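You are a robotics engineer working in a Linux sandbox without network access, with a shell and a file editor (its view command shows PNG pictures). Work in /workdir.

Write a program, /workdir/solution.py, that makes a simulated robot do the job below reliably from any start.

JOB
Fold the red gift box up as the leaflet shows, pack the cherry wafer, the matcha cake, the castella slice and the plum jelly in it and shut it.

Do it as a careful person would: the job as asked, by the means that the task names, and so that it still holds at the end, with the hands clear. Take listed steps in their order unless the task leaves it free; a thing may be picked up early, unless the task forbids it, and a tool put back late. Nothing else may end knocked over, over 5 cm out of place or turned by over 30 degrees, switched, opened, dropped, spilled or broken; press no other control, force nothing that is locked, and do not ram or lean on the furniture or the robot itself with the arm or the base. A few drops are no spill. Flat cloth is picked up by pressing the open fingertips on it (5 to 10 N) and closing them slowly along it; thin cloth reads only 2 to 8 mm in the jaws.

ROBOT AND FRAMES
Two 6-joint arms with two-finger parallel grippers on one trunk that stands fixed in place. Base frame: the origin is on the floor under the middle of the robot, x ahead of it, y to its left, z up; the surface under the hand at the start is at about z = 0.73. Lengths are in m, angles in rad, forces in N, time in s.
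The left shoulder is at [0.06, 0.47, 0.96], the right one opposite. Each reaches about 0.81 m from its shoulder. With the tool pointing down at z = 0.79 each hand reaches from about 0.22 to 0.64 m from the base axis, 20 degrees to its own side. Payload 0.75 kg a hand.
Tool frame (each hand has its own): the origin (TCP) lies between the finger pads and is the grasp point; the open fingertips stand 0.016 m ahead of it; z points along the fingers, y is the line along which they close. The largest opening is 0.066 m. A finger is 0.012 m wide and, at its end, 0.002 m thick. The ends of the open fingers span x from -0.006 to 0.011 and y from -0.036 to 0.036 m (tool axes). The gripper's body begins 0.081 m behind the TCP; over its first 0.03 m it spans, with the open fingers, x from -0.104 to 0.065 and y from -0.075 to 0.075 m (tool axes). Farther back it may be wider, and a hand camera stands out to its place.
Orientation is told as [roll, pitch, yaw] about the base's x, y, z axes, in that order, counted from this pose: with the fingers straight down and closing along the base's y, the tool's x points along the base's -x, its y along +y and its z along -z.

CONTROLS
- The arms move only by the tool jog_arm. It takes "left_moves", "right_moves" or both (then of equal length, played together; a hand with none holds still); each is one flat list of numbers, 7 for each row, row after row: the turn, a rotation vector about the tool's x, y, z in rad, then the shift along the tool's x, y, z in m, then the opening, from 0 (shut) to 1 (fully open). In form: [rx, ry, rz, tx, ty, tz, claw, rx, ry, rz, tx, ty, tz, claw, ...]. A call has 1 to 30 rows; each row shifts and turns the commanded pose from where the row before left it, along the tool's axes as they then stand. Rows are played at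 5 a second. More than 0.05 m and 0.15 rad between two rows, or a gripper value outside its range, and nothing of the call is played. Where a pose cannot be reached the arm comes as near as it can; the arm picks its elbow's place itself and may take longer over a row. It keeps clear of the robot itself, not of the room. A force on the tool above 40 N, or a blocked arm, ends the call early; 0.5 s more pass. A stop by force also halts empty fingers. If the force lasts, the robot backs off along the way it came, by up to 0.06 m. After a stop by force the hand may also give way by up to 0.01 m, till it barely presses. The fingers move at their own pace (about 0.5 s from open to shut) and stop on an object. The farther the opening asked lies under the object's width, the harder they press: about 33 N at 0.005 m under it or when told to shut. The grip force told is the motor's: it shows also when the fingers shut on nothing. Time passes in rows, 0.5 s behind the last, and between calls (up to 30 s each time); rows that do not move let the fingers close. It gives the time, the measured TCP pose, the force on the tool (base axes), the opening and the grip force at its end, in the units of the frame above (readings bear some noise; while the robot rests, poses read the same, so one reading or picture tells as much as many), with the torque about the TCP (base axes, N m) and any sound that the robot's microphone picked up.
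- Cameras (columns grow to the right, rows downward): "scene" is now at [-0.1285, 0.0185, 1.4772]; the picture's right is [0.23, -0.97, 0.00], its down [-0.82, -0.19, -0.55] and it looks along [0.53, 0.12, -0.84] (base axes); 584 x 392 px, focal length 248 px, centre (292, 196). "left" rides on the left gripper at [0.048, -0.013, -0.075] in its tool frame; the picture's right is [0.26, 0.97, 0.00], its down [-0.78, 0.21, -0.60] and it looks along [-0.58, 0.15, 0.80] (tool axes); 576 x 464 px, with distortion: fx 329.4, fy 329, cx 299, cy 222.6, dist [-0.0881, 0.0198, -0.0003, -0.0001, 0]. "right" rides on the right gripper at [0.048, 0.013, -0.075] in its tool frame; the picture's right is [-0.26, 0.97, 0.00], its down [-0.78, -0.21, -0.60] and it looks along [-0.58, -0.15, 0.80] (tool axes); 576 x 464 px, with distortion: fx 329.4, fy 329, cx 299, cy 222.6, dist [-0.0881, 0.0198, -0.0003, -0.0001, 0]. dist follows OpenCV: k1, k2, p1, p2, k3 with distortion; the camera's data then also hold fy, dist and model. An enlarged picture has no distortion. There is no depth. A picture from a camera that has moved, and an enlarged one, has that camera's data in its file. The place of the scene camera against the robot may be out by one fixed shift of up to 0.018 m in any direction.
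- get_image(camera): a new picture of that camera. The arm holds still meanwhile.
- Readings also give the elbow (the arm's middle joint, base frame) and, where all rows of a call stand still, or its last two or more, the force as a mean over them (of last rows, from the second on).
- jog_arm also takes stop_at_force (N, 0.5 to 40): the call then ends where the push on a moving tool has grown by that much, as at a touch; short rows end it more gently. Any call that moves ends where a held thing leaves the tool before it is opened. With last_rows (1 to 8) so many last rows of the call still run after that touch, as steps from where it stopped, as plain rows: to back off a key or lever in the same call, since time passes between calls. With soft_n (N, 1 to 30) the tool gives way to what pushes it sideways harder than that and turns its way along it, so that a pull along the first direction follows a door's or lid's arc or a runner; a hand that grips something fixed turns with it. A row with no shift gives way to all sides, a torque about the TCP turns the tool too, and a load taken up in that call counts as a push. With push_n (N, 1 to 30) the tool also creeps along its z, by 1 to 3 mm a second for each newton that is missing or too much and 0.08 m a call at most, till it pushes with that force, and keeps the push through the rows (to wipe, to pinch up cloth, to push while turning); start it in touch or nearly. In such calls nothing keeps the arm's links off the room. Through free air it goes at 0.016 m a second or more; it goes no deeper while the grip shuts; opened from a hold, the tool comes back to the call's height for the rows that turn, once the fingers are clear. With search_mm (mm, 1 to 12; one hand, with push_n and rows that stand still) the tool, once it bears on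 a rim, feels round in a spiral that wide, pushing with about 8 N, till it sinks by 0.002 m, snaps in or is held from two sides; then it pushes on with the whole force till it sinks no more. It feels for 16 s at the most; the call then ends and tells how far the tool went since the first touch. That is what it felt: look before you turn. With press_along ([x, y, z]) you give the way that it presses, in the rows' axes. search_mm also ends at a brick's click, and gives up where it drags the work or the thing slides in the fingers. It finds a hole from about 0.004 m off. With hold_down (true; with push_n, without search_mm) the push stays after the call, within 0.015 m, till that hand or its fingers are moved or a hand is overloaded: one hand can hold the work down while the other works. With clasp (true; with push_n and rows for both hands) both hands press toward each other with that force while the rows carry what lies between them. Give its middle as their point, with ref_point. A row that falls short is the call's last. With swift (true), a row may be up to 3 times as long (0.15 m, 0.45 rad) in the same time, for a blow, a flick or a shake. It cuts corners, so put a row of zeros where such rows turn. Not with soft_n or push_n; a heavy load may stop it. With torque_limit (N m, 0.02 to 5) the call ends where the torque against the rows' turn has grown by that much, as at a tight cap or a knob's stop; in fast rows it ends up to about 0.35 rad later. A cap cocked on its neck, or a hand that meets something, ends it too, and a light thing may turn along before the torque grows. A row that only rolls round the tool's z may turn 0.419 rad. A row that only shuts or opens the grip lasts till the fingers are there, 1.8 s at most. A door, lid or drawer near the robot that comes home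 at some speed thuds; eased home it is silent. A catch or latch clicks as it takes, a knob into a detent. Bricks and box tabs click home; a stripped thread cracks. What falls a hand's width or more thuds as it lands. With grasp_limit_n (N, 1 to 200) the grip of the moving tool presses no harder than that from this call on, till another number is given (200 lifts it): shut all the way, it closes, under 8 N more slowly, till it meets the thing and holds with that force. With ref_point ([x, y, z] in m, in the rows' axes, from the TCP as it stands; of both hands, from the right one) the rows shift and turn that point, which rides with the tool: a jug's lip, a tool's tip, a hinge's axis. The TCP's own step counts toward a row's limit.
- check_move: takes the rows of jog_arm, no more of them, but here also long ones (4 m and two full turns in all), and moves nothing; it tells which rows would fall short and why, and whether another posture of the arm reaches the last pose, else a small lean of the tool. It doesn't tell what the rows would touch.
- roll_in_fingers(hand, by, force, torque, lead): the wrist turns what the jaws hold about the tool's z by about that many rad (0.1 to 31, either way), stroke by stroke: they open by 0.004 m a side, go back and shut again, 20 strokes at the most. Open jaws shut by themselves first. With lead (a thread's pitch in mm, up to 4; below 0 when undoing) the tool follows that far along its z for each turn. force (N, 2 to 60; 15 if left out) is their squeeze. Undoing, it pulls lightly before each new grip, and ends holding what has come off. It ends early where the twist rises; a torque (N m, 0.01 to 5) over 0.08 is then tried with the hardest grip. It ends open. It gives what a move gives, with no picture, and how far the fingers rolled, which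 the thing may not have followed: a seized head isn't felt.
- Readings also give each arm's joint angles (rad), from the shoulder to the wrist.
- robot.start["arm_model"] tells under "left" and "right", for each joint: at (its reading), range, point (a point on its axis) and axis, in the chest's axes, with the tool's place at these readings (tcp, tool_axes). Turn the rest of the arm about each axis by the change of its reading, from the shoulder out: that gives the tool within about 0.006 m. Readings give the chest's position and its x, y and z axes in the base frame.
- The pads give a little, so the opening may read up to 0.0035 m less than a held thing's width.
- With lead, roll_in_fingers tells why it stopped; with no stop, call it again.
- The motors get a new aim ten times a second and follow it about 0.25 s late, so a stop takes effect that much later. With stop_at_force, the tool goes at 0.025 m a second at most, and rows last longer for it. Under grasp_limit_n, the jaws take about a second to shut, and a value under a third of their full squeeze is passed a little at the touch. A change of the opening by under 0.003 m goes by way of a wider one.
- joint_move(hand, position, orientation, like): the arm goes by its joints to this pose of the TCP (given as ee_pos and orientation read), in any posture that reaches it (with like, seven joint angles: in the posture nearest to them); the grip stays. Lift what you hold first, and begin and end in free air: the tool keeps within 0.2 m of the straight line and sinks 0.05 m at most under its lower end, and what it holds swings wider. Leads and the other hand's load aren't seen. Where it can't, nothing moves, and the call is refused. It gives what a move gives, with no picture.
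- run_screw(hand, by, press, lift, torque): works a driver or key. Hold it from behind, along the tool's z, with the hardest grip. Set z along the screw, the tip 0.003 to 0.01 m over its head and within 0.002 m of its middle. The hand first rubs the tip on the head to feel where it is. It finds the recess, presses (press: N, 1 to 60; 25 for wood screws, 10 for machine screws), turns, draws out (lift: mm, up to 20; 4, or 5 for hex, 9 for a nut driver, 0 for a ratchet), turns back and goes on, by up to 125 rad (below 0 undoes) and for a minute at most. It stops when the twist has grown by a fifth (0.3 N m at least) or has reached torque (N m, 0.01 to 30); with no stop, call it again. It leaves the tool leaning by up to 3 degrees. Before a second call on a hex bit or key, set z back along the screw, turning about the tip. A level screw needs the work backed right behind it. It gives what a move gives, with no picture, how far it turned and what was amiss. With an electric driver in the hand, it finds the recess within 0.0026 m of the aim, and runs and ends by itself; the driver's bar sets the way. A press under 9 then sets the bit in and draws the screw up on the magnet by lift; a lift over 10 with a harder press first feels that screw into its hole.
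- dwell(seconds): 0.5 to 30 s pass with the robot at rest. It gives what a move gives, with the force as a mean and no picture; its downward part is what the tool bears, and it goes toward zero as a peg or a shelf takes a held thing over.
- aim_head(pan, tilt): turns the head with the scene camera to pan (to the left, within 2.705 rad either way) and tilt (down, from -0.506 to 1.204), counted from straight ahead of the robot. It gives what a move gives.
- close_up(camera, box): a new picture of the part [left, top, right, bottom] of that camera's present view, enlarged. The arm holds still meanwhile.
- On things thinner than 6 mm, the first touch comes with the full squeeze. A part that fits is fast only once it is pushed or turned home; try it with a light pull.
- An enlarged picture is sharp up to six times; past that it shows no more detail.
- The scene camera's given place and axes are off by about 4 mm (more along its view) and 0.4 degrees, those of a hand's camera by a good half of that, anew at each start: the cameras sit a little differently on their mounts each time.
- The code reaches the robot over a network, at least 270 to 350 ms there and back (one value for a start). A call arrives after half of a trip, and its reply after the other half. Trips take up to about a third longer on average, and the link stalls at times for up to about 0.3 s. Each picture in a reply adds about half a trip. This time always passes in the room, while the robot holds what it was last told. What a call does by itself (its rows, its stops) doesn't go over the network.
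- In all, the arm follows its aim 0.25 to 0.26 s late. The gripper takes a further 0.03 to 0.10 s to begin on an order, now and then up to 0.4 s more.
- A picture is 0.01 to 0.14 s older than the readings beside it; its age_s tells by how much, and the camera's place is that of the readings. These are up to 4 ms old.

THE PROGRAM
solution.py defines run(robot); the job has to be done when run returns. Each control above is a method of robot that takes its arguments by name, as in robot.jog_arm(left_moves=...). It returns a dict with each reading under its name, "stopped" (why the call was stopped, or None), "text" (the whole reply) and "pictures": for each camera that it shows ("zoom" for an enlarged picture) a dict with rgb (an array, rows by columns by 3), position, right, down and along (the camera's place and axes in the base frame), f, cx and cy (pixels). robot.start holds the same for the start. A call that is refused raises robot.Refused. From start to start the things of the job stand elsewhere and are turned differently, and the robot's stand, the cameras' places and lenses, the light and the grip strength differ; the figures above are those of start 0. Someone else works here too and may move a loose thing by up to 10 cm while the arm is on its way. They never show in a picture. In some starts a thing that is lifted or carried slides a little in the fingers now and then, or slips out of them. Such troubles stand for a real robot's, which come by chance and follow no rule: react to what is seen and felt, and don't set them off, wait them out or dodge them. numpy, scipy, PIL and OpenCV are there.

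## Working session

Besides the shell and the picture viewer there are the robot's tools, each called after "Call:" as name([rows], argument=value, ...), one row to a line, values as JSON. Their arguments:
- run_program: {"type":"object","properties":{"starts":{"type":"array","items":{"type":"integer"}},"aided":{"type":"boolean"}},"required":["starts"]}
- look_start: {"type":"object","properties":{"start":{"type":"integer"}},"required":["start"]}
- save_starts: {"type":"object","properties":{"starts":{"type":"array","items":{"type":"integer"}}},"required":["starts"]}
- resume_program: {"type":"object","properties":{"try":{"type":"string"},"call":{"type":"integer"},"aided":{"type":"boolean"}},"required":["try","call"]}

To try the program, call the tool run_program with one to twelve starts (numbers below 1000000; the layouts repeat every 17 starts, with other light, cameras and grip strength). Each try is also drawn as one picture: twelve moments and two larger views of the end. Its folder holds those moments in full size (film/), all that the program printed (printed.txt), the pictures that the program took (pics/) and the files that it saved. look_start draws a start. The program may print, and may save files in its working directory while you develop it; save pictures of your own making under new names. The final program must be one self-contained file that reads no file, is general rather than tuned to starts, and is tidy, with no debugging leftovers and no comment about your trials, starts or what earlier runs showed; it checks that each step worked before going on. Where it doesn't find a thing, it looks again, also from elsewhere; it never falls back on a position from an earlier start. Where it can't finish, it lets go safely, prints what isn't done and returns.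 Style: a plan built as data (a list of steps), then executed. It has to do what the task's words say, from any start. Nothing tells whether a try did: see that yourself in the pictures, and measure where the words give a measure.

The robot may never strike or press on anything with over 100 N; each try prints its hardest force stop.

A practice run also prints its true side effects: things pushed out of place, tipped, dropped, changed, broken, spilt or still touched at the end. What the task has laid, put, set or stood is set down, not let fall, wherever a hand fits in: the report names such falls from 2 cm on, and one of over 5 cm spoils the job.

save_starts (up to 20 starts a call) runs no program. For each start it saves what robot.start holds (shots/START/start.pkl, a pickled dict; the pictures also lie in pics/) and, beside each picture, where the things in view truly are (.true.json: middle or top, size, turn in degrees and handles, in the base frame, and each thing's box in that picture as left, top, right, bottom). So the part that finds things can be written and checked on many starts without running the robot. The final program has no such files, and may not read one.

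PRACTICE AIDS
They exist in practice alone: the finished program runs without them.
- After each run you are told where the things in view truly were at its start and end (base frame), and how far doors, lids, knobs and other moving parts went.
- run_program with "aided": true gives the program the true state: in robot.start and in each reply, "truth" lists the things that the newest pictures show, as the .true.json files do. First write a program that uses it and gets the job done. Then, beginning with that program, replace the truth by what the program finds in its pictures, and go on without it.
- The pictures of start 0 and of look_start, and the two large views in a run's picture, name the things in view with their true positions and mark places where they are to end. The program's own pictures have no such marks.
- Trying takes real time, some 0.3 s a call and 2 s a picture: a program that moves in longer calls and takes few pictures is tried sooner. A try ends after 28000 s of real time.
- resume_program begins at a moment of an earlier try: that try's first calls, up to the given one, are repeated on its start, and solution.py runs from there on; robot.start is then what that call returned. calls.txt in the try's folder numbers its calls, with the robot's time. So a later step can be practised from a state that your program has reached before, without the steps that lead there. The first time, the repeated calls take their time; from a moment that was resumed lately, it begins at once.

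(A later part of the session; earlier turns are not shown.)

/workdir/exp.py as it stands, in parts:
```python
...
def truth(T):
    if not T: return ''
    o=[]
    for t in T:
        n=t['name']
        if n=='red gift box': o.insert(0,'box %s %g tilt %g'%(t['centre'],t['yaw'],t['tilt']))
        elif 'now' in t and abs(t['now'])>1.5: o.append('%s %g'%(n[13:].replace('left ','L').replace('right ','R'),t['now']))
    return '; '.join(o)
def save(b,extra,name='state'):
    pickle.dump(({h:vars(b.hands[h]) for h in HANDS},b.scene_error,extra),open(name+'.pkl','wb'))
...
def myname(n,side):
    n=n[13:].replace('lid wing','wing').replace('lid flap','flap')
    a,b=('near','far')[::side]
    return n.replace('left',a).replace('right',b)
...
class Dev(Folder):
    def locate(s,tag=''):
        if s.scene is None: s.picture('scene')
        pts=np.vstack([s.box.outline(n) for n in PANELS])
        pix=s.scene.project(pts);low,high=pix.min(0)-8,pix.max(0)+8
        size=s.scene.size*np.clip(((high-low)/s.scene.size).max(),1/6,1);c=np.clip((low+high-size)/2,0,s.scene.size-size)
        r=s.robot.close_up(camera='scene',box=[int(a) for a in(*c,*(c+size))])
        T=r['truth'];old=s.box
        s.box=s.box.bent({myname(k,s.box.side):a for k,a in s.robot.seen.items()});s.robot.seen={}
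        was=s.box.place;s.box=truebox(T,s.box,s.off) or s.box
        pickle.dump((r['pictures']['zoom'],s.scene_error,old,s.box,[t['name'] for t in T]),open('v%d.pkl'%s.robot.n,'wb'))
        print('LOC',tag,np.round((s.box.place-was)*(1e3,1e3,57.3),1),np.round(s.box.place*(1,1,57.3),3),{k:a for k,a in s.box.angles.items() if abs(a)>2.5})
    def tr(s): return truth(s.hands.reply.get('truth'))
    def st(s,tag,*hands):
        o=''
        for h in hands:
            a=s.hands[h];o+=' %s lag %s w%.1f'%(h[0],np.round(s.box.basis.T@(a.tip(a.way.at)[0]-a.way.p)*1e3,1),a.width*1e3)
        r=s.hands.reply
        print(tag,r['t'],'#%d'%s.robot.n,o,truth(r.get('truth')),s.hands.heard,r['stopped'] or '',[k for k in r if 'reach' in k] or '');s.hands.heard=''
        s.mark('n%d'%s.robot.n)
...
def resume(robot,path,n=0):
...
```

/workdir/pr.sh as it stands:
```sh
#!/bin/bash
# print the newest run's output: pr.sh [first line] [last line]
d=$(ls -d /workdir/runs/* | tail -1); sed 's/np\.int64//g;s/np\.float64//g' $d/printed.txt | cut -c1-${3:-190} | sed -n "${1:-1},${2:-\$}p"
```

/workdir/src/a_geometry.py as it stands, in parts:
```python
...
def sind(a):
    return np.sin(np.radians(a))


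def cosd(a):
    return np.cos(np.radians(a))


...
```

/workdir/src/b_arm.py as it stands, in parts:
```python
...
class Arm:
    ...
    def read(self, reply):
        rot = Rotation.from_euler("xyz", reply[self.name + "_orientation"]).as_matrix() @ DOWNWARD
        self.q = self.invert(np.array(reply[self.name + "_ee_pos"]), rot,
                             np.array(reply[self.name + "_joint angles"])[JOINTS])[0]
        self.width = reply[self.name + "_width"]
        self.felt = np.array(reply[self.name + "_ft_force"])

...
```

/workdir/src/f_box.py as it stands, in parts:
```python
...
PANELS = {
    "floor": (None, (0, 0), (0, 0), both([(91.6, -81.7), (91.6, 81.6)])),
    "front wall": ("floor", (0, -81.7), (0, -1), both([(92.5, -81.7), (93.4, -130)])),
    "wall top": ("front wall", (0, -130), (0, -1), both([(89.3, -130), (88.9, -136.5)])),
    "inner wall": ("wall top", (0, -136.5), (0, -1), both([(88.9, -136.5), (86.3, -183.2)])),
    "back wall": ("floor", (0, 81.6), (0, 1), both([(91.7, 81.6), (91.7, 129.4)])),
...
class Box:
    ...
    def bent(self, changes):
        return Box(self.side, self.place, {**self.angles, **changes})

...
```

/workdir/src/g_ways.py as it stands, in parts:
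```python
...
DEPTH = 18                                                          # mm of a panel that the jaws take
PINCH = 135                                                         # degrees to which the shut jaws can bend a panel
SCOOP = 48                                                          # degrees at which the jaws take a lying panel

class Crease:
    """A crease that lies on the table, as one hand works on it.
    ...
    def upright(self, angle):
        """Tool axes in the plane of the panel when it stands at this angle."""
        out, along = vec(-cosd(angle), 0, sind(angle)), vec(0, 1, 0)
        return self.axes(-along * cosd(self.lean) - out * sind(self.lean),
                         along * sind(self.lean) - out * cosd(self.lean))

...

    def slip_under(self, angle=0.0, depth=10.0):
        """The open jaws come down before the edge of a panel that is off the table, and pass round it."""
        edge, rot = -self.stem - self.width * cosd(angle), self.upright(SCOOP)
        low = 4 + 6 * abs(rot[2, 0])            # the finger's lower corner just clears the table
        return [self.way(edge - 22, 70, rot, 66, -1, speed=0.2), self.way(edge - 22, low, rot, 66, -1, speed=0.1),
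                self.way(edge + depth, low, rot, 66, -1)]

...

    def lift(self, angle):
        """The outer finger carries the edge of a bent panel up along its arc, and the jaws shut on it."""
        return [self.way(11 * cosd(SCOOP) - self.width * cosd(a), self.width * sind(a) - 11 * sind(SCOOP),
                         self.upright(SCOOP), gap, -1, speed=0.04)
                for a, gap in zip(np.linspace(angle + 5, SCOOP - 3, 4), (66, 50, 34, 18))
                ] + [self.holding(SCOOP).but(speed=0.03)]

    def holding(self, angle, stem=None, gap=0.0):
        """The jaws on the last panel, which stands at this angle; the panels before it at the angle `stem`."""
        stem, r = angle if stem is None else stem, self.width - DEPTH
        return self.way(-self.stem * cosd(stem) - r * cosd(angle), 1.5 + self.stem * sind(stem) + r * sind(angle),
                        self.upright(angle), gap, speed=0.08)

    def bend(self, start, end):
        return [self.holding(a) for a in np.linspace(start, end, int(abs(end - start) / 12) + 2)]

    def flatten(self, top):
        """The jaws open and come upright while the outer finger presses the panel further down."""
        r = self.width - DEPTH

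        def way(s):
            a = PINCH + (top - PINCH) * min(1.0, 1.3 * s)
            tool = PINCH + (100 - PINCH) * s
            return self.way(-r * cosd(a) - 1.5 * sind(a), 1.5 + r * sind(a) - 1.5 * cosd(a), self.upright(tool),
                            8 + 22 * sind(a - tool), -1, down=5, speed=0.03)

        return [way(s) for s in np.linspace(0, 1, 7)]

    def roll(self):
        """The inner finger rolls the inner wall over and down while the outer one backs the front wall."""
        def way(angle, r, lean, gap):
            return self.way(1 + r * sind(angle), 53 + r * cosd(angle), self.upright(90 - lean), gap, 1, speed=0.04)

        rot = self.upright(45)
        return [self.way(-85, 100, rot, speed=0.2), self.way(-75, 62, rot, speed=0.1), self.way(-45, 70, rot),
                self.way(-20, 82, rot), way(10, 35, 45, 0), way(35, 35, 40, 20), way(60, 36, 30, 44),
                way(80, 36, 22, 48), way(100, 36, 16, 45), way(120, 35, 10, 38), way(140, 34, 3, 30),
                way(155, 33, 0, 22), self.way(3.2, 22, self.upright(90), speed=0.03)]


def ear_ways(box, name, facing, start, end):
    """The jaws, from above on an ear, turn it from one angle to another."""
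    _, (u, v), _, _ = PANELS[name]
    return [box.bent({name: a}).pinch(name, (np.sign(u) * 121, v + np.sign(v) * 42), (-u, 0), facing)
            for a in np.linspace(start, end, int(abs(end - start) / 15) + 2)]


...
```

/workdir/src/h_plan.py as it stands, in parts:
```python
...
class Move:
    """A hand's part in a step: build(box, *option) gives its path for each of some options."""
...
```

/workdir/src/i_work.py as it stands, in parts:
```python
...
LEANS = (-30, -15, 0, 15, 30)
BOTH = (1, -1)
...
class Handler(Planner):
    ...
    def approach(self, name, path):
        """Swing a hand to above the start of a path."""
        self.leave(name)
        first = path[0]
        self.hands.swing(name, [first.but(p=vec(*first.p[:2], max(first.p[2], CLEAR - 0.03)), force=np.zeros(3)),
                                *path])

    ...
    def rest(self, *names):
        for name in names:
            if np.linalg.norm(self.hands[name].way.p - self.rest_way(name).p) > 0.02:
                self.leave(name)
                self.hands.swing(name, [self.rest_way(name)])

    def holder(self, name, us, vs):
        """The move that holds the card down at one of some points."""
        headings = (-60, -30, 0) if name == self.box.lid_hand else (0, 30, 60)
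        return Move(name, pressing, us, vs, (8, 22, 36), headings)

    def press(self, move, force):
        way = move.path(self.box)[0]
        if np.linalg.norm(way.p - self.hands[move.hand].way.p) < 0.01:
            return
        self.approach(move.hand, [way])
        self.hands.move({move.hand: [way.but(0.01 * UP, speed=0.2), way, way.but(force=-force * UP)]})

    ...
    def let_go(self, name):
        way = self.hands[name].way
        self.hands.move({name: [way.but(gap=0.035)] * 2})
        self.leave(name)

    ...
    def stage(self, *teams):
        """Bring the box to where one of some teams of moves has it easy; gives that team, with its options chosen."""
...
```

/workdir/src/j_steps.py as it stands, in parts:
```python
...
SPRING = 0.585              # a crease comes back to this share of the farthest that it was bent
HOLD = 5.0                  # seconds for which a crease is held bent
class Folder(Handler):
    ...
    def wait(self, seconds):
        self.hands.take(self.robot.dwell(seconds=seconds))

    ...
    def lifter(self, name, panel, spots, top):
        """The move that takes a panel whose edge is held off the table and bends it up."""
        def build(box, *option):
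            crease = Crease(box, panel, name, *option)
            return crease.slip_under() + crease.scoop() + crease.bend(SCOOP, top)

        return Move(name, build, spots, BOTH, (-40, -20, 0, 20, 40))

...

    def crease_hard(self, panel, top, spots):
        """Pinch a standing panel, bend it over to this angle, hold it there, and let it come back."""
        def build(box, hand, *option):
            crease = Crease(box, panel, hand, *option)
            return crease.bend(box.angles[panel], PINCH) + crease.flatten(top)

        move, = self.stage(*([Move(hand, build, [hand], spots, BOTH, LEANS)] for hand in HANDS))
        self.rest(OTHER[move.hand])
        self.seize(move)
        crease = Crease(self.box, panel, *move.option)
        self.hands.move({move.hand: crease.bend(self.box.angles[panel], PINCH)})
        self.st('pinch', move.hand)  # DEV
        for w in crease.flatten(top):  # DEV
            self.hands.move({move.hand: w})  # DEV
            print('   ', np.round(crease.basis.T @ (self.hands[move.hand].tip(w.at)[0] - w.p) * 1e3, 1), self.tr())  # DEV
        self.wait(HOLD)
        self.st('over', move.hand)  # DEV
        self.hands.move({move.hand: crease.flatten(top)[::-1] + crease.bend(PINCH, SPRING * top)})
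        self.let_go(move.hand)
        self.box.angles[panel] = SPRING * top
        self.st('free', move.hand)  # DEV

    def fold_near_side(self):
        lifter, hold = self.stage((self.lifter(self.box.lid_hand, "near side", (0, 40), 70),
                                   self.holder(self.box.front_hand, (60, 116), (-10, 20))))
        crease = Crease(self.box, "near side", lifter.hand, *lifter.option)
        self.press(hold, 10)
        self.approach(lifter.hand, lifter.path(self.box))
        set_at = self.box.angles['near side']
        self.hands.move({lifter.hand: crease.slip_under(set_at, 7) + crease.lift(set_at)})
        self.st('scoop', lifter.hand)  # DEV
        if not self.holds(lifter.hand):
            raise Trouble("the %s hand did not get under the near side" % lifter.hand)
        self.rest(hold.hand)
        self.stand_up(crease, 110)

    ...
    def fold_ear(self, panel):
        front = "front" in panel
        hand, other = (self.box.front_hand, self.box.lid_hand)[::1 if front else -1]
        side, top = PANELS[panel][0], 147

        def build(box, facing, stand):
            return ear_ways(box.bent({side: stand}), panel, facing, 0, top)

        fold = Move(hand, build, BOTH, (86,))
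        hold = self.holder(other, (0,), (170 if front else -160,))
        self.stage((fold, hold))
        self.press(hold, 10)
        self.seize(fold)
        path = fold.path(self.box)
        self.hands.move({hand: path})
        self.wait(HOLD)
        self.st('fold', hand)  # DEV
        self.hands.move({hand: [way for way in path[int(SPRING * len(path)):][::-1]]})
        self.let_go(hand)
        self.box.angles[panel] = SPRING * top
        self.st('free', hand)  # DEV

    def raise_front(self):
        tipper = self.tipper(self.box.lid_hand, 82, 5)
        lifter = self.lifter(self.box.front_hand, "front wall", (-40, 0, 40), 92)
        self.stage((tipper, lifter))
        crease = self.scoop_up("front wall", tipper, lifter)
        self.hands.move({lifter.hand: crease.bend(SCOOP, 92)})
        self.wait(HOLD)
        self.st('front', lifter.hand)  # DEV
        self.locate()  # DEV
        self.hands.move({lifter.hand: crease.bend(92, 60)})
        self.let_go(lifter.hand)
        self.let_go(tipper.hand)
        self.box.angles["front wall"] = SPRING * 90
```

Call:
resume_program(try="050_start6", call=101, aided=true)

```text
start 6: the program ran to its end; ended at 404 s after 64 calls; force stops 0; side effects: none; picture: runs/051_start6/film.png
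truly, at the start (base frame, m): red gift box middle [0.454, -0.016, 0.731], turned 5.0 degrees; cherry wafer middle [0.376, 0.439, 0.743], turned -66.0 degrees; red gift box inside top [0.454, -0.014, 0.733], turned 5.0 degrees; matcha cake middle [0.369, -0.412, 0.743], turned 13.0 degrees; castella slice middle [0.469, 0.476, 0.743], turned -71.0 degrees; plum jelly middle [0.341, -0.316, 0.743], turned 22.0 degrees; red gift box left front ear middle [0.349, -0.134, 0.731], turned to -0.0 degrees (shut 90.0, open 0.0); red gift box left side middle [0.339, -0.027, 0.731], turned to 0.0 degrees (shut 90.0, open 0.0); red gift box left lid wing middle [0.329, 0.183, 0.731], turned to 0.0 degrees (shut 90.0, open 0.0); red gift box front wall middle [0.464, -0.121, 0.731], turned to -0.0 degrees (shut 90.0, open 0.0); red gift box lid middle [0.434, 0.19, 0.731], turned to 0.0 degrees (shut 90.0, open 0.0); red gift box wall top middle [0.466, -0.148, 0.731], turned to -0.0 degrees (shut 90.0, open 0.0); red gift box inner wall middle [0.469, -0.175, 0.731], turned to 0.0 degrees (shut 90.0, open 0.0); red gift box lid flap middle [0.425, 0.285, 0.731], turned to 0.0 degrees (shut 90.0, open 0.0); red gift box left back ear middle [0.329, 0.078, 0.731], turned to 0.0 degrees (shut 90.0, open 0.0); red gift box back wall middle [0.444, 0.09, 0.731], turned to -0.0 degrees (shut 90.0, open 0.0)
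truly, at the end (base frame, m): red gift box middle [0.416, -0.038, 0.732], turned -25.0 degrees; cherry wafer middle [0.376, 0.439, 0.743], turned -66.0 degrees; red gift box inside top [0.416, -0.036, 0.733], turned -25.0 degrees; matcha cake middle [0.369, -0.412, 0.743], turned 13.0 degrees; castella slice middle [0.469, 0.476, 0.743], turned -71.0 degrees; plum jelly middle [0.341, -0.316, 0.743], turned 22.0 degrees; brown sweets tray middle [0.355, -0.364, 0.737], turned 17.0 degrees; black sweets tray middle [0.423, 0.458, 0.737], turned -69.0 degrees; red gift box inner wall middle [0.348, -0.183, 0.732], turned to -0.0 degrees (shut 90.0, open 0.0); red gift box left lid wing middle [0.409, 0.196, 0.732], turned to 1.3 degrees (shut 90.0, open 0.0); red gift box wall top middle [0.359, -0.159, 0.732], turned to 0.3 degrees (shut 90.0, open 0.0); red gift box right front ear middle [0.46, -0.177, 0.754], turned to -0.2 degrees (shut 90.0, open 0.0); red gift box front wall middle [0.371, -0.134, 0.732], turned to 0.1 degrees (shut 90.0, open 0.0); red gift box lid flap middle [0.544, 0.236, 0.732], turned to 0.5 degrees (shut 90.0, open 0.0); red gift box left front ear middle [0.281, -0.093, 0.754], turned to -0.2 degrees (shut 90.0, open 0.0); red gift box left back ear middle [0.371, 0.099, 0.755], turned to -0.1 degrees (shut 90.0, open 0.0)
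truly, parts that move: red gift box left front ear turns from 90 (shut) to 0 (open) degrees: -0 at the start, -0.2 to 0.6 on the way, -0.2 at the end; red gift box left side turns from 90 (shut) to 0 (open) degrees: 0 at the start, 0 to 133.9 on the way, 73.1 at the end; red gift box left lid wing turns from 90 (shut) to 0 (open) degrees: 0 at the start, 0 to 1.4 on the way, 1.3 at the end; red gift box front wall turns from 90 (shut) to 0 (open) degrees: -0 at the start, -0.3 to 0.8 on the way, 0.1 at the end; red gift box lid turns from 90 (shut) to 0 (open) degrees: 0 at the start, -0.1 to 2.8 on the way, 0.1 at the end; red gift box wall top turns from 90 (shut) to 0 (open) degrees: -0 at the start, -0 to 0.4 on the way, 0.3 at the end; red gift box inner wall turns from 90 (shut) to 0 (open) degrees: 0 at the start, 0 to 0 on the way, -0 at the end; red gift box lid flap turns from 90 (shut) to 0 (open) degrees: 0 at the start, 0 to 0.5 on the way, 0.5 at the end
57.9   
LOC  [ 0.4 -0.6  0.2] [  0.38    0.001 -34.375] {'near side': 57.9, 'far side': 59.0}
== 296.6 #126  box [0.375, 0.0, 0.732] -35 tilt 0   
  staged 0.0 [('right', -40, 1, 15)]
pinch 309.4 #129  r lag [ 0.1 -0.2 -0.8] w1.9 box [0.373, 0.001, 0.732] -35 tilt 0; Rside 133.7; Lside 57.8   
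    [ 1.7 -4.3 -8.3] box [0.368, 0.006, 0.731] -36 tilt 0; Rside 132.4; Lside 57.8
    [-0.3 -4.6 -5.6] box [0.366, 0.007, 0.731] -36 tilt 0; Rside 126.6; Lside 57.8
    [ 0.  -5.7 -5.9] box [0.355, 0.019, 0.731] -39 tilt 0; Rside 104.6; Lside 57.7
    [-2.6 -5.3 -3.8] box [0.353, 0.021, 0.731] -39 tilt 0; Rside 96.3; Lside 57.7
    [-4.2 -4.4 -2.7] box [0.352, 0.024, 0.731] -39 tilt 0; Rside 88.4; Lside 57.7
    [-4.  -4.4 -2.7] box [0.349, 0.026, 0.731] -40 tilt 0; Rside 81.3; Lside 57.7
    [-0.9 -4.4 -5.1] box [0.347, 0.029, 0.731] -40 tilt 0; Rside 74.6; Lside 57.6
over 325.4 #137  r lag [ 0.7 -4.9 -4.9] w26.3 box [0.346, 0.029, 0.731] -40 tilt 0; Rside 74.3; Lside 57.6   
free 333.3 #140  r lag [ 1.   0.4 -1.8] w35.3 box [0.371, 0.003, 0.732] -35 tilt 0; Rside 72.2; Lside 57.4   
LOC  [-3.6  2.5 -0.7] [  0.376   0.003 -35.054] {'near side': 57.4, 'far side': 72.2}
== 336.8 #142  box [0.371, 0.003, 0.732] -35 tilt 0   
  place 5.8 -> 0.6 [  0.42   -0.04  -25.002]
  slide ('far side', 0, -1, -30, 'right') 0.0
LOC  [0.  0.5 0.2] [  0.42   -0.039 -24.787] {'near side': 57.4, 'far side': 71.8}
  staged 0.4 [('right', 40, 1, 30)]
pinch 375.2 #152  r lag [-0.4  0.1  0. ] w1.8 box [0.415, -0.039, 0.731] -24 tilt 0; Lside 133.9; Rside 71.6   
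    [-1.2 -4.9 -5.9] box [0.419, -0.042, 0.731] -24 tilt 0; Lside 133.6; Rside 71.6
    [-6.2 -7.2 -4.2] box [0.42, -0.043, 0.731] -24 tilt 0; Lside 126.3; Rside 71.6
    [-5.1 -6.5 -5. ] box [0.429, -0.045, 0.731] -24 tilt 0; Lside 116.3; Rside 71.4
    [-6.3 -5.1 -3.2] box [0.433, -0.046, 0.731] -24 tilt 0; Lside 107.5; Rside 71.4
    [-8.9 -3.9 -1.5] box [0.436, -0.046, 0.731] -24 tilt 0; Lside 99.1; Rside 71.4
    [-10.4  -2.8  -1.4] box [0.439, -0.046, 0.731] -23 tilt 0; Lside 91.3; Rside 71.4
    [-7.9 -3.5 -3.2] box [0.445, -0.048, 0.731] -22 tilt 0; Lside 82.7; Rside 71.4
over 392.3 #160  r lag [-7.2 -4.2 -3.7] w26.8 box [0.446, -0.049, 0.731] -22 tilt 0; Lside 82.6; Rside 71.4   
free 399.9 #163  r lag [0.8 1.5 0.3] w35.3 box [0.416, -0.038, 0.732] -25 tilt 0; Lside 73.1; Rside 71.2   
LOC  [ 1.  2. -0.] [  0.421  -0.037 -24.787] {'near side': 73.1, 'far side': 71.2}
== 403.8 #165  box [0.416, -0.038, 0.732] -25 tilt 0
```

```bash
cd /workdir; python3 - <<'E'
p='src/g_ways.py';s=open(p).read()
a=s.index('    def flatten');b=s.index('    def roll')
s=s[:a]+'''    def flatten(self, start, top):
        """The open jaws come down astride a standing panel, and the outer finger lays it over."""
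        def way(a, off=0.0, up=0.0, load=0.0):
            tool, r = np.clip(a, 70, 100), self.width - 13
            edge = max(tool - a, 0) / 20        # until the panel leans inward, the finger bears on its edge
            a, r = a - 5 * min(edge, 1), r + 1.5 * min(edge, 1)
            return self.way(-r * cosd(a) - 1.5 * sind(a) - off, 1.5 + r * sind(a) - 1.5 * cosd(a) + up,
                            self.upright(tool), 40, -1, push=load * sind(a), down=-load * cosd(a), speed=0.05)

        return [way(start, 14, 30).but(speed=0.15), way(start, 14)] + [
            way(a, load=1.5) for a in np.linspace(start, top, int((top - start) / 12) + 2)]

'''+s[b:]
s=s.replace("PINCH = 135                                                         # degrees to which the shut jaws can bend a panel\n","")
open(p,'w').write(s)
p='src/j_steps.py';s=open(p).read()
a=s.index('    def crease_hard');b=s.index('    def fold_near_side')
s=s[:a]+'''    def crease_hard(self, panel, top, teams):
        """One hand pins the card while the other lays a standing panel over to this angle and holds it there.

        For each hand, teams gives the spots along the crease for it, and the points for the other hand."""
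        def build(box, *option):
            return Crease(box, panel, *option).flatten(box.angles[panel], top)

        move, hold = self.stage(*((Move(hand, build, [hand], spots, BOTH, LEANS), self.holder(OTHER[hand], us, vs))
                                  for hand, (spots, us, vs) in teams.items()))
        self.press(hold, 12)
        path = move.path(self.box)
        self.approach(move.hand, path)
        crease = Crease(self.box, panel, *move.option)  # DEV
        for w in path:  # DEV
            self.hands.move({move.hand: w})  # DEV
            print('   ', np.round(crease.basis.T @ (self.hands[move.hand].tip(w.at)[0] - w.p) * 1e3, 1), self.tr())  # DEV
        self.wait(HOLD)
        self.st('over', move.hand)  # DEV
        back = [way.but(force=np.zeros(3)) for way in build(self.box.bent({panel: SPRING * top}), *move.option)[::-1]]
        self.hands.move({move.hand: back})
        self.box.angles[panel] = SPRING * top
        self.st('free', move.hand)  # DEV

    def crease_side(self, panel):
        away = -np.sign(PANELS[panel][1][0])
        self.crease_hard(panel, 160, {self.box.front_hand: ((-50, -25), (50 * away,), (45, 70)),
                                      self.box.lid_hand: ((25, 50), (50 * away,), (-45, -70))})

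'''+s[b:]
open(p,'w').write(s)
E
cat > solution.py <<'E'
import sys;sys.path.insert(0,'/workdir')
from exp import *
def run(robot):
    s=resume(robot,'051',126);H=s.hands;F,L='right','left';robot=s.robot
    for n in ('far side','near side'):
        s.crease_side(n);s.rest(L,F);s.locate();s.st('==')
E
```

```text
(no output)
```

Call:
resume_program(try="051_start6", call=126, aided=true)

```text
start 6: the program ran to its end; ended at 403 s after 45 calls; force stops 0; side effects: none; picture: runs/052_start6/film.png
truly, at the start (base frame, m): red gift box middle [0.454, -0.016, 0.731], turned 5.0 degrees; cherry wafer middle [0.376, 0.439, 0.743], turned -66.0 degrees; red gift box inside top [0.454, -0.014, 0.733], turned 5.0 degrees; matcha cake middle [0.369, -0.412, 0.743], turned 13.0 degrees; castella slice middle [0.469, 0.476, 0.743], turned -71.0 degrees; plum jelly middle [0.341, -0.316, 0.743], turned 22.0 degrees; red gift box left front ear middle [0.349, -0.134, 0.731], turned to -0.0 degrees (shut 90.0, open 0.0); red gift box left side middle [0.339, -0.027, 0.731], turned to 0.0 degrees (shut 90.0, open 0.0); red gift box left lid wing middle [0.329, 0.183, 0.731], turned to 0.0 degrees (shut 90.0, open 0.0); red gift box front wall middle [0.464, -0.121, 0.731], turned to -0.0 degrees (shut 90.0, open 0.0); red gift box lid middle [0.434, 0.19, 0.731], turned to 0.0 degrees (shut 90.0, open 0.0); red gift box wall top middle [0.466, -0.148, 0.731], turned to -0.0 degrees (shut 90.0, open 0.0); red gift box inner wall middle [0.469, -0.175, 0.731], turned to 0.0 degrees (shut 90.0, open 0.0); red gift box lid flap middle [0.425, 0.285, 0.731], turned to 0.0 degrees (shut 90.0, open 0.0); red gift box left back ear middle [0.329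, 0.078, 0.731], turned to 0.0 degrees (shut 90.0, open 0.0); red gift box back wall middle [0.444, 0.09, 0.731], turned to -0.0 degrees (shut 90.0, open 0.0)
truly, at the end (base frame, m): red gift box middle [0.377, 0.002, 0.732], turned -36.0 degrees; cherry wafer middle [0.376, 0.439, 0.743], turned -66.0 degrees; red gift box inside top [0.378, 0.004, 0.733], turned -36.0 degrees; matcha cake middle [0.369, -0.412, 0.743], turned 13.0 degrees; castella slice middle [0.469, 0.476, 0.743], turned -71.0 degrees; plum jelly middle [0.341, -0.316, 0.743], turned 22.0 degrees; brown sweets tray middle [0.355, -0.364, 0.737], turned 17.0 degrees; black sweets tray middle [0.423, 0.458, 0.737], turned -69.0 degrees; red gift box left lid wing middle [0.415, 0.234, 0.732], turned to 1.3 degrees (shut 90.0, open 0.0); red gift box left back ear middle [0.351, 0.146, 0.756], turned to -34.3 degrees (shut 90.0, open 0.0); red gift box right front ear middle [0.392, -0.141, 0.755], turned to -4.4 degrees (shut 90.0, open 0.0); red gift box inner wall middle [0.283, -0.127, 0.732], turned to -0.0 degrees (shut 90.0, open 0.0); red gift box lid flap middle [0.555, 0.247, 0.732], turned to 0.5 degrees (shut 90.0, open 0.0); red gift box wall top middle [0.299, -0.106, 0.732], turned to 0.3 degrees (shut 90.0, open 0.0); red gift box lid middle [0.498, 0.169, 0.731], turned to 0.0 degrees (shut 90.0, open 0.0); red gift box front wall middle [0.315, -0.084, 0.732], turned to 0.1 degrees (shut 90.0, open 0.0)
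truly, parts that move: red gift box left front ear turns from 90 (shut) to 0 (open) degrees: -0 at the start, -67 to 0.6 on the way, -35.4 at the end; red gift box left side turns from 90 (shut) to 0 (open) degrees: 0 at the start, 0 to 157.3 on the way, 92 at the end; red gift box left lid wing turns from 90 (shut) to 0 (open) degrees: 0 at the start, 0 to 1.4 on the way, 1.3 at the end; red gift box front wall turns from 90 (shut) to 0 (open) degrees: -0 at the start, -0 to 0.4 on the way, 0.1 at the end; red gift box lid turns from 90 (shut) to 0 (open) degrees: 0 at the start, -0.2 to 0.2 on the way, 0 at the end; red gift box wall top turns from 90 (shut) to 0 (open) degrees: -0 at the start, -0 to 0.4 on the way, 0.3 at the end; red gift box inner wall turns from 90 (shut) to 0 (open) degrees: 0 at the start, 0 to 0 on the way, -0 at the end; red gift box lid flap turns from 90 (shut) to 0 (open) degrees: 0 at the start, 0 to 0.5 on the way, 0.5 at the end
Rback ear -16.9   
free 334.1 #143  r lag [-1.1  2.4 -1. ] w40.1 box [0.374, 0.0, 0.731] -36 tilt 0; Rside 83.8; Rfront ear -4.4; Lside 57.9; Rback ear -4.4   
LOC  [ 0.3 -1.2 -1.3] [  0.38   -0.001 -35.628] {'near side': 57.9, 'far side': 83.7, 'far front ear': -4.4, 'far back ear': -4.4}
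== 347.1 #149  box [0.375, -0.001, 0.731] -36 tilt 0; Rfront ear -4.4   
  staged 0.1 [('left', 50, -1, 30), (np.float64(50.0), -45, 36, 30)]
    [-1.4  0.6 -1.2] box [0.375, 0.0, 0.731] -36 tilt 0; Rside 83.7; Rfront ear -4.4; Lside 57.9; Rback ear -4.4
    [-3.   2.2 -2.3] box [0.375, 0.0, 0.731] -36 tilt 0; Lside 57.9; Rside 83.7; Rfront ear -4.4; Rback ear -4.4
    [ 2.7 -1.3  0.3] box [0.375, 0.0, 0.731] -36 tilt 0; Lside 60.7; Rside 83.7; Rfront ear -4.4
    [ 1.2 -1.3 -0.6] box [0.375, 0.0, 0.731] -36 tilt 0; Lside 69.8; Rside 83.7; Rfront ear -4.4; Rback ear -4.4
    [ 1.7 -1.7 -1.6] box [0.375, 0.0, 0.731] -36 tilt 0; Lside 81.8; Rside 83.7; Rfront ear -4.4; Rback ear -4.4
    [ 1.3 -1.7 -2.4] box [0.375, 0.0, 0.731] -36 tilt 0; Lside 92.8; Rside 83.7; Rfront ear -4.4; Rback ear -4.4
    [ 0.2 -1.9 -2.4] box [0.376, 0.0, 0.731] -36 tilt 0; Lside 103.4; Rside 83.7; Rfront ear -4.4; Rback ear -4.4
    [-0.6 -1.7 -1.9] box [0.376, 0.0, 0.731] -36 tilt 0; Lside 114.6; Rside 83.7; Rfront ear -4.4; Rback ear -4.4
    [-0.6 -1.8 -2.4] box [0.376, 0.0, 0.731] -36 tilt 0; Lside 128.6; Rside 83.7; Rfront ear -4.4; Rback ear -4.4
    [-2.9 -1.8 -0.1] box [0.376, 0.0, 0.731] -36 tilt 0; Lback ear -1.9; Lside 135.9; Rside 83.7; Rfront ear -4.4; Lfront ear -2; Rback ear -4.4
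    [-4.5 -2.1  2.8] box [0.376, 0.0, 0.731] -36 tilt 0; Lback ear -11.5; Lside 141.2; Rside 83.7; Rfront ear -4.4; Lfront ear -11.5; Rback ear -4.4
    [-5.6 -2.2  6.9] box [0.376, 0.0, 0.731] -36 tilt 0; Lback ear -25.2; Lside 146.5; Rside 83.7; Rfront ear -4.4; Lfront ear -25.3; Rback ear -4.4
over 384.3 #165  l lag [-3.1  2.1  2.3] w41.9 box [0.376, 0.0, 0.731] -36 tilt 0; Lback ear -64.5; Lside 157.3; Rside 83.7; Rfront ear -4.4; Lfront ear -67; Rback ear -4.4   
free 387.5 #166  l lag [ 3.7 -1.3  1.4] w40.5 box [0.376, 0.0, 0.731] -36 tilt 0; Rside 83.7; Lside 92.1; Rfront ear -4.4; Lback ear -34.3; Lfront ear -35.4; Rback ear -4.4   
LOC  [ 2.1  3.1 -0.1] [  0.382   0.003 -35.745] {'near side': 92.0, 'near front ear': -35.4, 'near back ear': -34.3, 'far side': 83.7, 'far front ear': -4.4, 'far back ear': -4.4}
== 402.2 #171  box [0.377, 0.002, 0.732] -36 tilt 0; Lback ear -34.3; Rfront ear -4.4
```

```bash
cd /workdir; ./pr.sh 1 18 170
```

```text
  staged 0.0 [('right', -50, 1, 15), ((-50.0), 70, 36, -60)]
    [ 1.6  0.2 -2.7] box [0.377, 0.0, 0.731] -34 tilt 0; Rside 58.5; Lside 58
    [ 2.  -1.2 -3.2] box [0.377, 0.0, 0.731] -34 tilt 0; Rside 58.5; Lside 58
    [ 5.4  1.8 -0.8] box [0.377, 0.0, 0.731] -34 tilt 0; Rside 68.1; Lside 58
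    [ 3.3  0.9 -2.3] box [0.377, 0.0, 0.731] -35 tilt 0; Rside 78; Lside 58
    [ 3.7 -1.2 -2.4] box [0.375, 0.0, 0.731] -35 tilt 0; Rside 87.9; Lside 58
    [ 2.2 -2.  -2.3] box [0.375, -0.001, 0.731] -36 tilt 0; Rside 96; Lside 58
    [-0.8 -1.6 -1.5] box [0.374, -0.001, 0.731] -36 tilt 0; Rside 101.6; Lside 58
    [-4.1 -1.5 -0.9] box [0.374, -0.001, 0.731] -36 tilt 0; Rside 107.2; Lside 58
    [-3.  -1.2 -0.8] box [0.374, -0.001, 0.731] -36 tilt 0; Rside 121.5; Lside 58
    [-2.6 -0.9 -0.2] box [0.374, -0.001, 0.731] -36 tilt 0; Rside 134.5; Lside 58
    [-6.  -0.9  4.2] box [0.374, -0.001, 0.731] -36 tilt 0; Rside 136.8; Rfront ear -3.4; Lside 58; Rback ear -3.4
    [-9.2  1.   7. ] box [0.374, -0.001, 0.731] -36 tilt 0; Rside 141.3; Rfront ear -13.5; Lside 57.9; Rback ear -13.5
over 330.9 #142  r lag [9.1 1.9 6.3] w40.9 box [0.374, 0.0, 0.731] -36 tilt 0; Rside 142.2; Rfront ear -16.9; Lside 57.9; Rback ear -16.9   
free 334.1 #143  r lag [-1.1  2.4 -1. ] w40.1 box [0.374, 0.0, 0.731] -36 tilt 0; Rside 83.8; Rfront ear -4.4; Lside 57.9; Rback ear -4.4   
LOC  [ 0.3 -1.2 -1.3] [  0.38   -0.001 -35.628] {'near side': 57.9, 'far side': 83.7, 'far front ear': -4.4, 'far back ear': -4.4}
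== 347.1 #149  box [0.375, -0.001, 0.731] -36 tilt 0; Rfront ear -4.4   
  staged 0.1 [('left', 50, -1, 30), ((50.0), -45, 36, 30)]
```

```bash
cd /workdir; python3 - <<'E'
p='src/j_steps.py';s=open(p).read()
a=s.index("        crease = Crease(self.box, panel, *move.option)  # DEV");b=s.index("        self.wait(HOLD)\n        self.st('over'")
s=s[:a]+"        self.hands.move({move.hand: path})\n"+s[b:]
s=s.replace("self.crease_hard(panel, 160,","self.crease_hard(panel, 151,")
s=s.replace('''        side, top = PANELS[panel][0], 147

        def build(box, facing, stand):
            return ear_ways(box.bent({side: stand}), panel, facing, 0, top)

        fold = Move(hand, build, BOTH, (86,))
''','''        top = 147

        def build(box, facing):
            return ear_ways(box, panel, facing, box.angles[panel], top)

        fold = Move(hand, build, BOTH)
''')
s=s.replace("self.hands.move({hand: [way for way in path[int(SPRING * len(path)):][::-1]]})","self.hands.move({hand: ear_ways(self.box, panel, *fold.option, top, SPRING * top)})")
s=s.replace("        self.locate()  # DEV\n        self.hands.move({lifter.hand: crease.bend(92, 60)})","        self.hands.move({lifter.hand: crease.bend(92, 60)})")
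open(p,'w').write(s)
E
cat > solution.py <<'E'
import sys;sys.path.insert(0,'/workdir')
from exp import *
def run(robot):
    s=resume(robot,'052',149);H=s.hands;F,L='right','left';robot=s.robot
    s.crease_side('near side');s.rest(L,F);s.locate();s.st('==')
    for n in ('near front ear','far front ear','far back ear','near back ear'):
        s.fold_ear(n);s.rest(L,F);s.locate();s.st('==')
    s.raise_front();s.rest(L,F);s.locate();s.st('==')
E
```

```text
(no output)
```

Call:
resume_program(try="052_start6", call=149, aided=true)

```text
start 6: the program crashed; ended at 680 s after 101 calls; force stops 1, the hardest at 40 N; side effects: gb box right side is still touched; picture: runs/053_start6/film.png
truly, at the start (base frame, m): red gift box middle [0.454, -0.016, 0.731], turned 5.0 degrees; cherry wafer middle [0.376, 0.439, 0.743], turned -66.0 degrees; red gift box inside top [0.454, -0.014, 0.733], turned 5.0 degrees; matcha cake middle [0.369, -0.412, 0.743], turned 13.0 degrees; castella slice middle [0.469, 0.476, 0.743], turned -71.0 degrees; plum jelly middle [0.341, -0.316, 0.743], turned 22.0 degrees; red gift box left front ear middle [0.349, -0.134, 0.731], turned to -0.0 degrees (shut 90.0, open 0.0); red gift box left side middle [0.339, -0.027, 0.731], turned to 0.0 degrees (shut 90.0, open 0.0); red gift box left lid wing middle [0.329, 0.183, 0.731], turned to 0.0 degrees (shut 90.0, open 0.0); red gift box front wall middle [0.464, -0.121, 0.731], turned to -0.0 degrees (shut 90.0, open 0.0); red gift box lid middle [0.434, 0.19, 0.731], turned to 0.0 degrees (shut 90.0, open 0.0); red gift box wall top middle [0.466, -0.148, 0.731], turned to -0.0 degrees (shut 90.0, open 0.0); red gift box inner wall middle [0.469, -0.175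, 0.731], turned to 0.0 degrees (shut 90.0, open 0.0); red gift box lid flap middle [0.425, 0.285, 0.731], turned to 0.0 degrees (shut 90.0, open 0.0); red gift box left back ear middle [0.329, 0.078, 0.731], turned to 0.0 degrees (shut 90.0, open 0.0); red gift box back wall middle [0.444, 0.09, 0.731], turned to -0.0 degrees (shut 90.0, open 0.0)
truly, at the end (base frame, m): red gift box middle [0.355, 0.022, 0.739], turned -9.0 degrees; cherry wafer middle [0.376, 0.439, 0.743], turned -66.0 degrees; red gift box inside top [0.355, 0.024, 0.741], turned -9.0 degrees; matcha cake middle [0.369, -0.412, 0.743], turned 13.0 degrees; castella slice middle [0.469, 0.476, 0.743], turned -71.0 degrees; plum jelly middle [0.341, -0.316, 0.743], turned 22.0 degrees; red gift box right back ear middle [0.436, 0.094, 0.759], turned to 82.5 degrees (shut 90.0, open 0.0); red gift box inner wall middle [0.329, -0.135, 0.753], turned to 0.2 degrees (shut 90.0, open 0.0); red gift box right side middle [0.449, 0.009, 0.763], turned to 82.4 degrees (shut 90.0, open 0.0); red gift box wall top middle [0.334, -0.109, 0.751], turned to 0.2 degrees (shut 90.0, open 0.0); red gift box front wall middle [0.338, -0.082, 0.748], turned to -0.5 degrees (shut 90.0, open 0.0); red gift box right front ear middle [0.407, -0.065, 0.774], turned to 86.2 degrees (shut 90.0, open 0.0); red gift box back wall middle [0.372, 0.126, 0.732], turned to 4.1 degrees (shut 90.0, open 0.0); red gift box left front ear middle [0.278, -0.044, 0.773], turned to 86.0 degrees (shut 90.0, open 0.0); red gift box right lid wing middle [0.493, 0.211, 0.732], turned to 0.4 degrees (shut 90.0, open 0.0); red gift box left back ear middle [0.302, 0.114, 0.759], turned to 85.6 degrees (shut 90.0, open 0.0)
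truly, parts that move: red gift box left front ear turns from 90 (shut) to 0 (open) degrees: -0 at the start, -18.4 to 147 on the way, 86 at the end; red gift box left side turns from 90 (shut) to 0 (open) degrees: 0 at the start, 0 to 144.6 on the way, 83.8 at the end; red gift box left lid wing turns from 90 (shut) to 0 (open) degrees: 0 at the start, 0 to 1.4 on the way, 1.1 at the end; red gift box front wall turns from 90 (shut) to 0 (open) degrees: -0 at the start, -0.6 to 0.3 on the way, -0.5 at the end; red gift box lid turns from 90 (shut) to 0 (open) degrees: 0 at the start, -0.3 to 1.3 on the way, 0.4 at the end; red gift box wall top turns from 90 (shut) to 0 (open) degrees: -0 at the start, -0.1 to 0.3 on the way, 0.2 at the end; red gift box inner wall turns from 90 (shut) to 0 (open) degrees: 0 at the start, 0 to 0.5 on the way, 0.2 at the end; red gift box lid flap turns from 90 (shut) to 0 (open) degrees: 0 at the start, 0 to 0.5 on the way, 0.4 at the end
5.7   
  place 2.2 -> 0.1 [  0.36    0.02  -10.001]
  slide ('far side', -40, -1, -30, 'right') 0.0
LOC  [-1.9 -0.   0.4] [ 0.358  0.02  -9.593] {'near side': 84.0, 'near front ear': 86.0, 'near back ear': -5.7, 'far side': 82.8, 'far front ear': 86.3, 'far back ear': 86.3}
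  staged 0.0 [(1,), (0, -160, 8, 30)]
fold 645.9 #238  l lag [1.7 0.  0. ] w2.2 box [0.354, 0.02, 0.732] -10 tilt 0; Lback ear 146.9; Lside 83.7; Lfront ear 86; Rfront ear 86.3; Rback ear 86.3; Rside 82.7   
free 653.0 #241  l lag [-1.3 -1.6  1.1] w34.7 box [0.353, 0.02, 0.732] -10 tilt 0; Lback ear 85.6; Lfront ear 86; Rfront ear 86.3; Lside 83.8; Rback ear 86.3   
LOC  [0.2 0.4 0.2] [ 0.358  0.02  -9.361] {'near side': 83.8, 'near front ear': 86.0, 'near back ear': 85.6, 'far side': 82.7, 'far front ear': 86.3, 'far back ear': 86.3}
== 662.0 #245  box [0.353, 0.02, 0.732] -10 tilt 0; Lback ear 85.6   
  staged 0.6 [('far side', np.int64(50), 1, -30), (40, 1, 0)]
tipped 677.0 #249  l lag [ 2.1  2.2 -0.1] w1.7 box [0.356, 0.022, 0.739] -9 tilt 5; Rback ear 82.5; Rside 82.5; back wall 4.4; Rfront ear 86.2; Lback ear 85.6   
FAULT stopped in row 8 (right hand): the force on the tool passed its limit at 40 N (the readings are from after the stop); the commanded pose is now the measured one
Traceback (most recent call last):
  File "solution.py", line 8, in run
    s.raise_front();s.rest(L,F);s.locate();s.st('==')
    ~~~~~~~~~~~~~^^
  File "/workdir/src/j_steps.py", line 156, in raise_front
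    crease = self.scoop_up("front wall", tipper, lifter)
  File "/workdir/src/j_steps.py", line 39, in scoop_up
    self.hands.move({lifter.hand: crease.slip_under()})
    ~~~~~~~~~~~~~~~^^^^^^^^^^^^^^^^^^^^^^^^^^^^^^^^^^^^
  File "/workdir/src/b_arm.py", line 297, in move
    return self.play({name: self[name].track(ways, self[name].aim) for name, ways in fine.items()}, **options)
           ~~~~~~~~~^^^^^^^^^^^^^^^^^^^^^^^^^^^^^^^^^^^^^^^^^^^^^^^^^^^^^^^^^^^^^^^^^^^^^^^^^^^^^^^^^^^^^^^^^^
  File "/workdir/src/b_arm.py", line 312, in play
    raise Trouble("a move ended early (%s)" % fault)
a_geometry.Trouble: a move ended early (stopped in row 8 (right hand): the force on the tool passed its limit at 40 N (the readings are from after the stop); the commanded pose is now the measured one)
```

```bash
cd /workdir; ./pr.sh 1 32 150 | grep -v '^==\|^free'; tail -4 runs/053_start6/calls.txt
```

```text
  staged 0.1 [('left', 50, -1, 30), ((50.0), -70, 22, 30)]
over 372.5 #154  l lag [-3.5  3.   2.6] w41.6 box [0.377, -0.001, 0.731] -36 tilt 0; Lback ear -18.6; Rfront ear -5.4; Lside 144.6; Rside 83.7; Lfront
LOC  [ 1.3  0.7 -0.6] [  0.381   0.    -36.197] {'near side': 84.2, 'near front ear': -5.3, 'near back ear': -5.8, 'far side': 83.7, 'far front ear': 
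  place 3.9 -> 0.1 [  0.42   -0.    -25.002]
  slide ('near side', -40, 1, -30, 'left') 0.0
LOC  [ 0.  -0.9  0. ] [  0.42   -0.001 -24.977] {'near side': 84.1, 'near front ear': -5.3, 'near back ear': -5.8, 'far side': 83.6, 'far front ear': 
  staged 0.0 [(1,), (0, 170, 8, -60)]
fold 441.0 #175  r lag [ 0.8  0.3 -2.6] w1.9 box [0.415, -0.002, 0.732] -25 tilt 0; Lfront ear 147; Lside 83.7; Rback ear -5.4; Lback ear -5.7   
LOC  [ 0.  0. -0.] [  0.42   -0.001 -24.977] {'near side': 83.9, 'near front ear': 86.1, 'near back ear': -5.7, 'far side': 83.6, 'far front ear': -5.
  place 1.3 -> 0.1 [  0.4    -0.02  -30.002]
  slide ('near side', -40, 1, -30, 'left') 0.0
LOC  [0.7 1.4 0.2] [  0.401  -0.019 -29.769] {'near side': 84.1, 'near front ear': 86.1, 'near back ear': -5.7, 'far side': 83.6, 'far front ear': -5.
  staged 0.0 [(-1,), (0, 170, 22, -60)]
fold 512.7 #196  r lag [ 2.5 -1.7 -1.3] w2.1 box [0.397, -0.02, 0.732] -30 tilt 0; Rfront ear 147.3; Rside 84.1; Lback ear -5.7; Rback ear -5.3   
LOC  [ 2.2 -1.2 -0. ] [  0.403  -0.02  -29.79 ] {'near side': 84.0, 'near front ear': 86.1, 'near back ear': -5.7, 'far side': 83.7, 'far front ear': 
  place 23.1 -> 0.4 [0.34 0.02 0.  ]
  slide ('far side', -40, 1, 30, 'right') 0.1
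LOC  [0.9 1.6 0. ] [0.341 0.022 0.01 ] {'near side': 84.0, 'near front ear': 86.1, 'near back ear': -5.7, 'far side': 84.0, 'far front ear': 86.3, 'fa
  staged 0.1 [(1,), (0, -160, 8, 0)]
fold 580.3 #217  l lag [ 0.8  1.6 -1.1] w1.9 box [0.335, 0.022, 0.732] 0 tilt 0; Rback ear 147.1; Rside 83.6; Lfront ear 86; Rfront ear 86.3; Lside 84
LOC  [-0.   0.2 -0. ] [0.341 0.022 0.01 ] {'near side': 84.0, 'near front ear': 86.0, 'near back ear': -5.7, 'far side': 83.7, 'far front ear': 86.3, 
  place 2.2 -> 0.1 [  0.36    0.02  -10.001]
  slide ('far side', -40, -1, -30, 'right') 0.0
LOC  [-1.9 -0.   0.4] [ 0.358  0.02  -9.593] {'near side': 84.0, 'near front ear': 86.0, 'near back ear': -5.7, 'far side': 82.8, 'far front ear': 86.
247 671.7 s jog_arm
248 675.9 s jog_arm
249 677.0 s jog_arm
250 679.6 s jog_arm
```

```bash
cd /workdir; python3 -c "
from PIL import Image
i=Image.open('runs/053_start6/film.png');i.crop((0,600,1280,1000)).save('pics/s.png')"
```

```text
(no output)
```

View /workdir/pics/s.png

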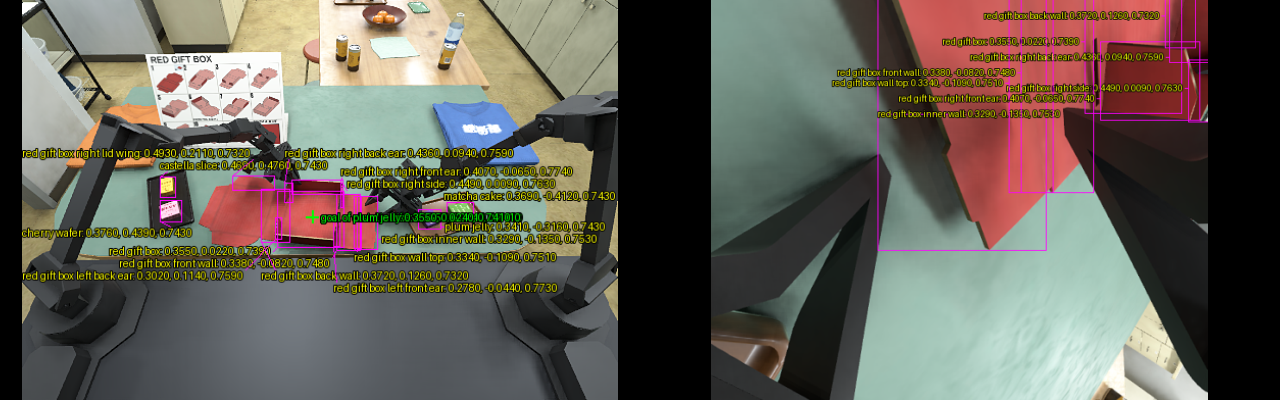

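```bash
cd /workdir; python3 - <<'E'
p='src/g_ways.py';s=open(p).read()
a=s.index('    def slip_under');b=s.index('    def lift')
s=s[:a]+'''    def slip_under(self, angle=0.0, depth=9.0, low=8.0):
        """The open jaws come down before the edge of a panel that is off the table, and pass round it."""
        edge, rot = -self.stem - self.width * cosd(angle), self.upright(SCOOP)
        low += 5 * abs(rot[2, 0])               # the finger's lower corner is to clear the table
        return [self.way(edge - 20, 70, rot, 66, -1, speed=0.2), self.way(edge - 14, low + 5, rot, 66, -1, speed=0.1),
                self.way(edge + depth, low, rot, 66, -1, speed=0.04)]

    def scoop(self):
        """With the outer finger under its edge, the jaws shut on a flat panel and so bend it up."""
        under = self.slip_under()[-1]
        return [under, under.but(gap=0.016), self.holding(25, 0).but(rot=under.rot, speed=0.02),
                self.holding(SCOOP, 20).but(speed=0.03)]

'''+s[b:]
open(p,'w').write(s)
p='src/j_steps.py';s=open(p).read()
s=s.replace("crease.slip_under(set_at, 7)","crease.slip_under(set_at, 7, 5.5)")
s+='''
    def roll_front(self):
        front = self.box.front_hand

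        def build(box, *option):
            return Crease(box, "front wall", front, *option).roll()

        move, hold = self.stage((Move(front, build, (0,), BOTH, LEANS), self.holder(self.box.lid_hand, (0,), (50, 70))))
        self.press(hold, 12)
        path = move.path(self.box)
        self.approach(front, path)
        crease = Crease(self.box, "front wall", front, *move.option)  # DEV
        for w in path:  # DEV
            self.hands.move({front: w})  # DEV
            print('   ', np.round(crease.basis.T @ (self.hands[front].tip(w.at)[0] - w.p) * 1e3, 1), round(self.hands[front].width * 1e3, 1), self.tr(), self.hands.heard)  # DEV
        self.wait(2)
        self.st('rolled', front)  # DEV
        self.let_go(front)
'''
open(p,'w').write(s)
p='exp.py';s=open(p).read()
s=s.replace("def tr(s): return truth(s.hands.reply.get('truth'))","""def tr(s):
        T=s.hands.reply.get('truth') or []
        return truth([t for t in T if abs(t.get('now',99)-(s.box.angles[myname(t['name'],s.box.side)] if 'now' in t else 0))>1.2])""")
s=s.replace("o,truth(r.get('truth')),s.hands.heard","o,s.tr(),s.hands.heard")
s=s.replace("{k:a for k,a in s.box.angles.items() if abs(a)>2.5})","{k:a for k,a in s.box.angles.items() if abs(a-old.angles[k])>1 or (a>2.5 and 'side' not in k and 'ear' not in k[5:])})")
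s=s.replace("""        return truth([t""","""        return truth([t""")
open(p,'w').write(s)
E
cat > solution.py <<'E'
import sys;sys.path.insert(0,'/workdir')
from exp import *
def run(robot):
    s=resume(robot,'053',245);H=s.hands;F,L='right','left';robot=s.robot
    s.raise_front();s.rest(L,F);s.locate();s.st('==')
    s.roll_front();s.rest(L,F);s.locate();s.st('==')
E
```

```text
(no output)
```

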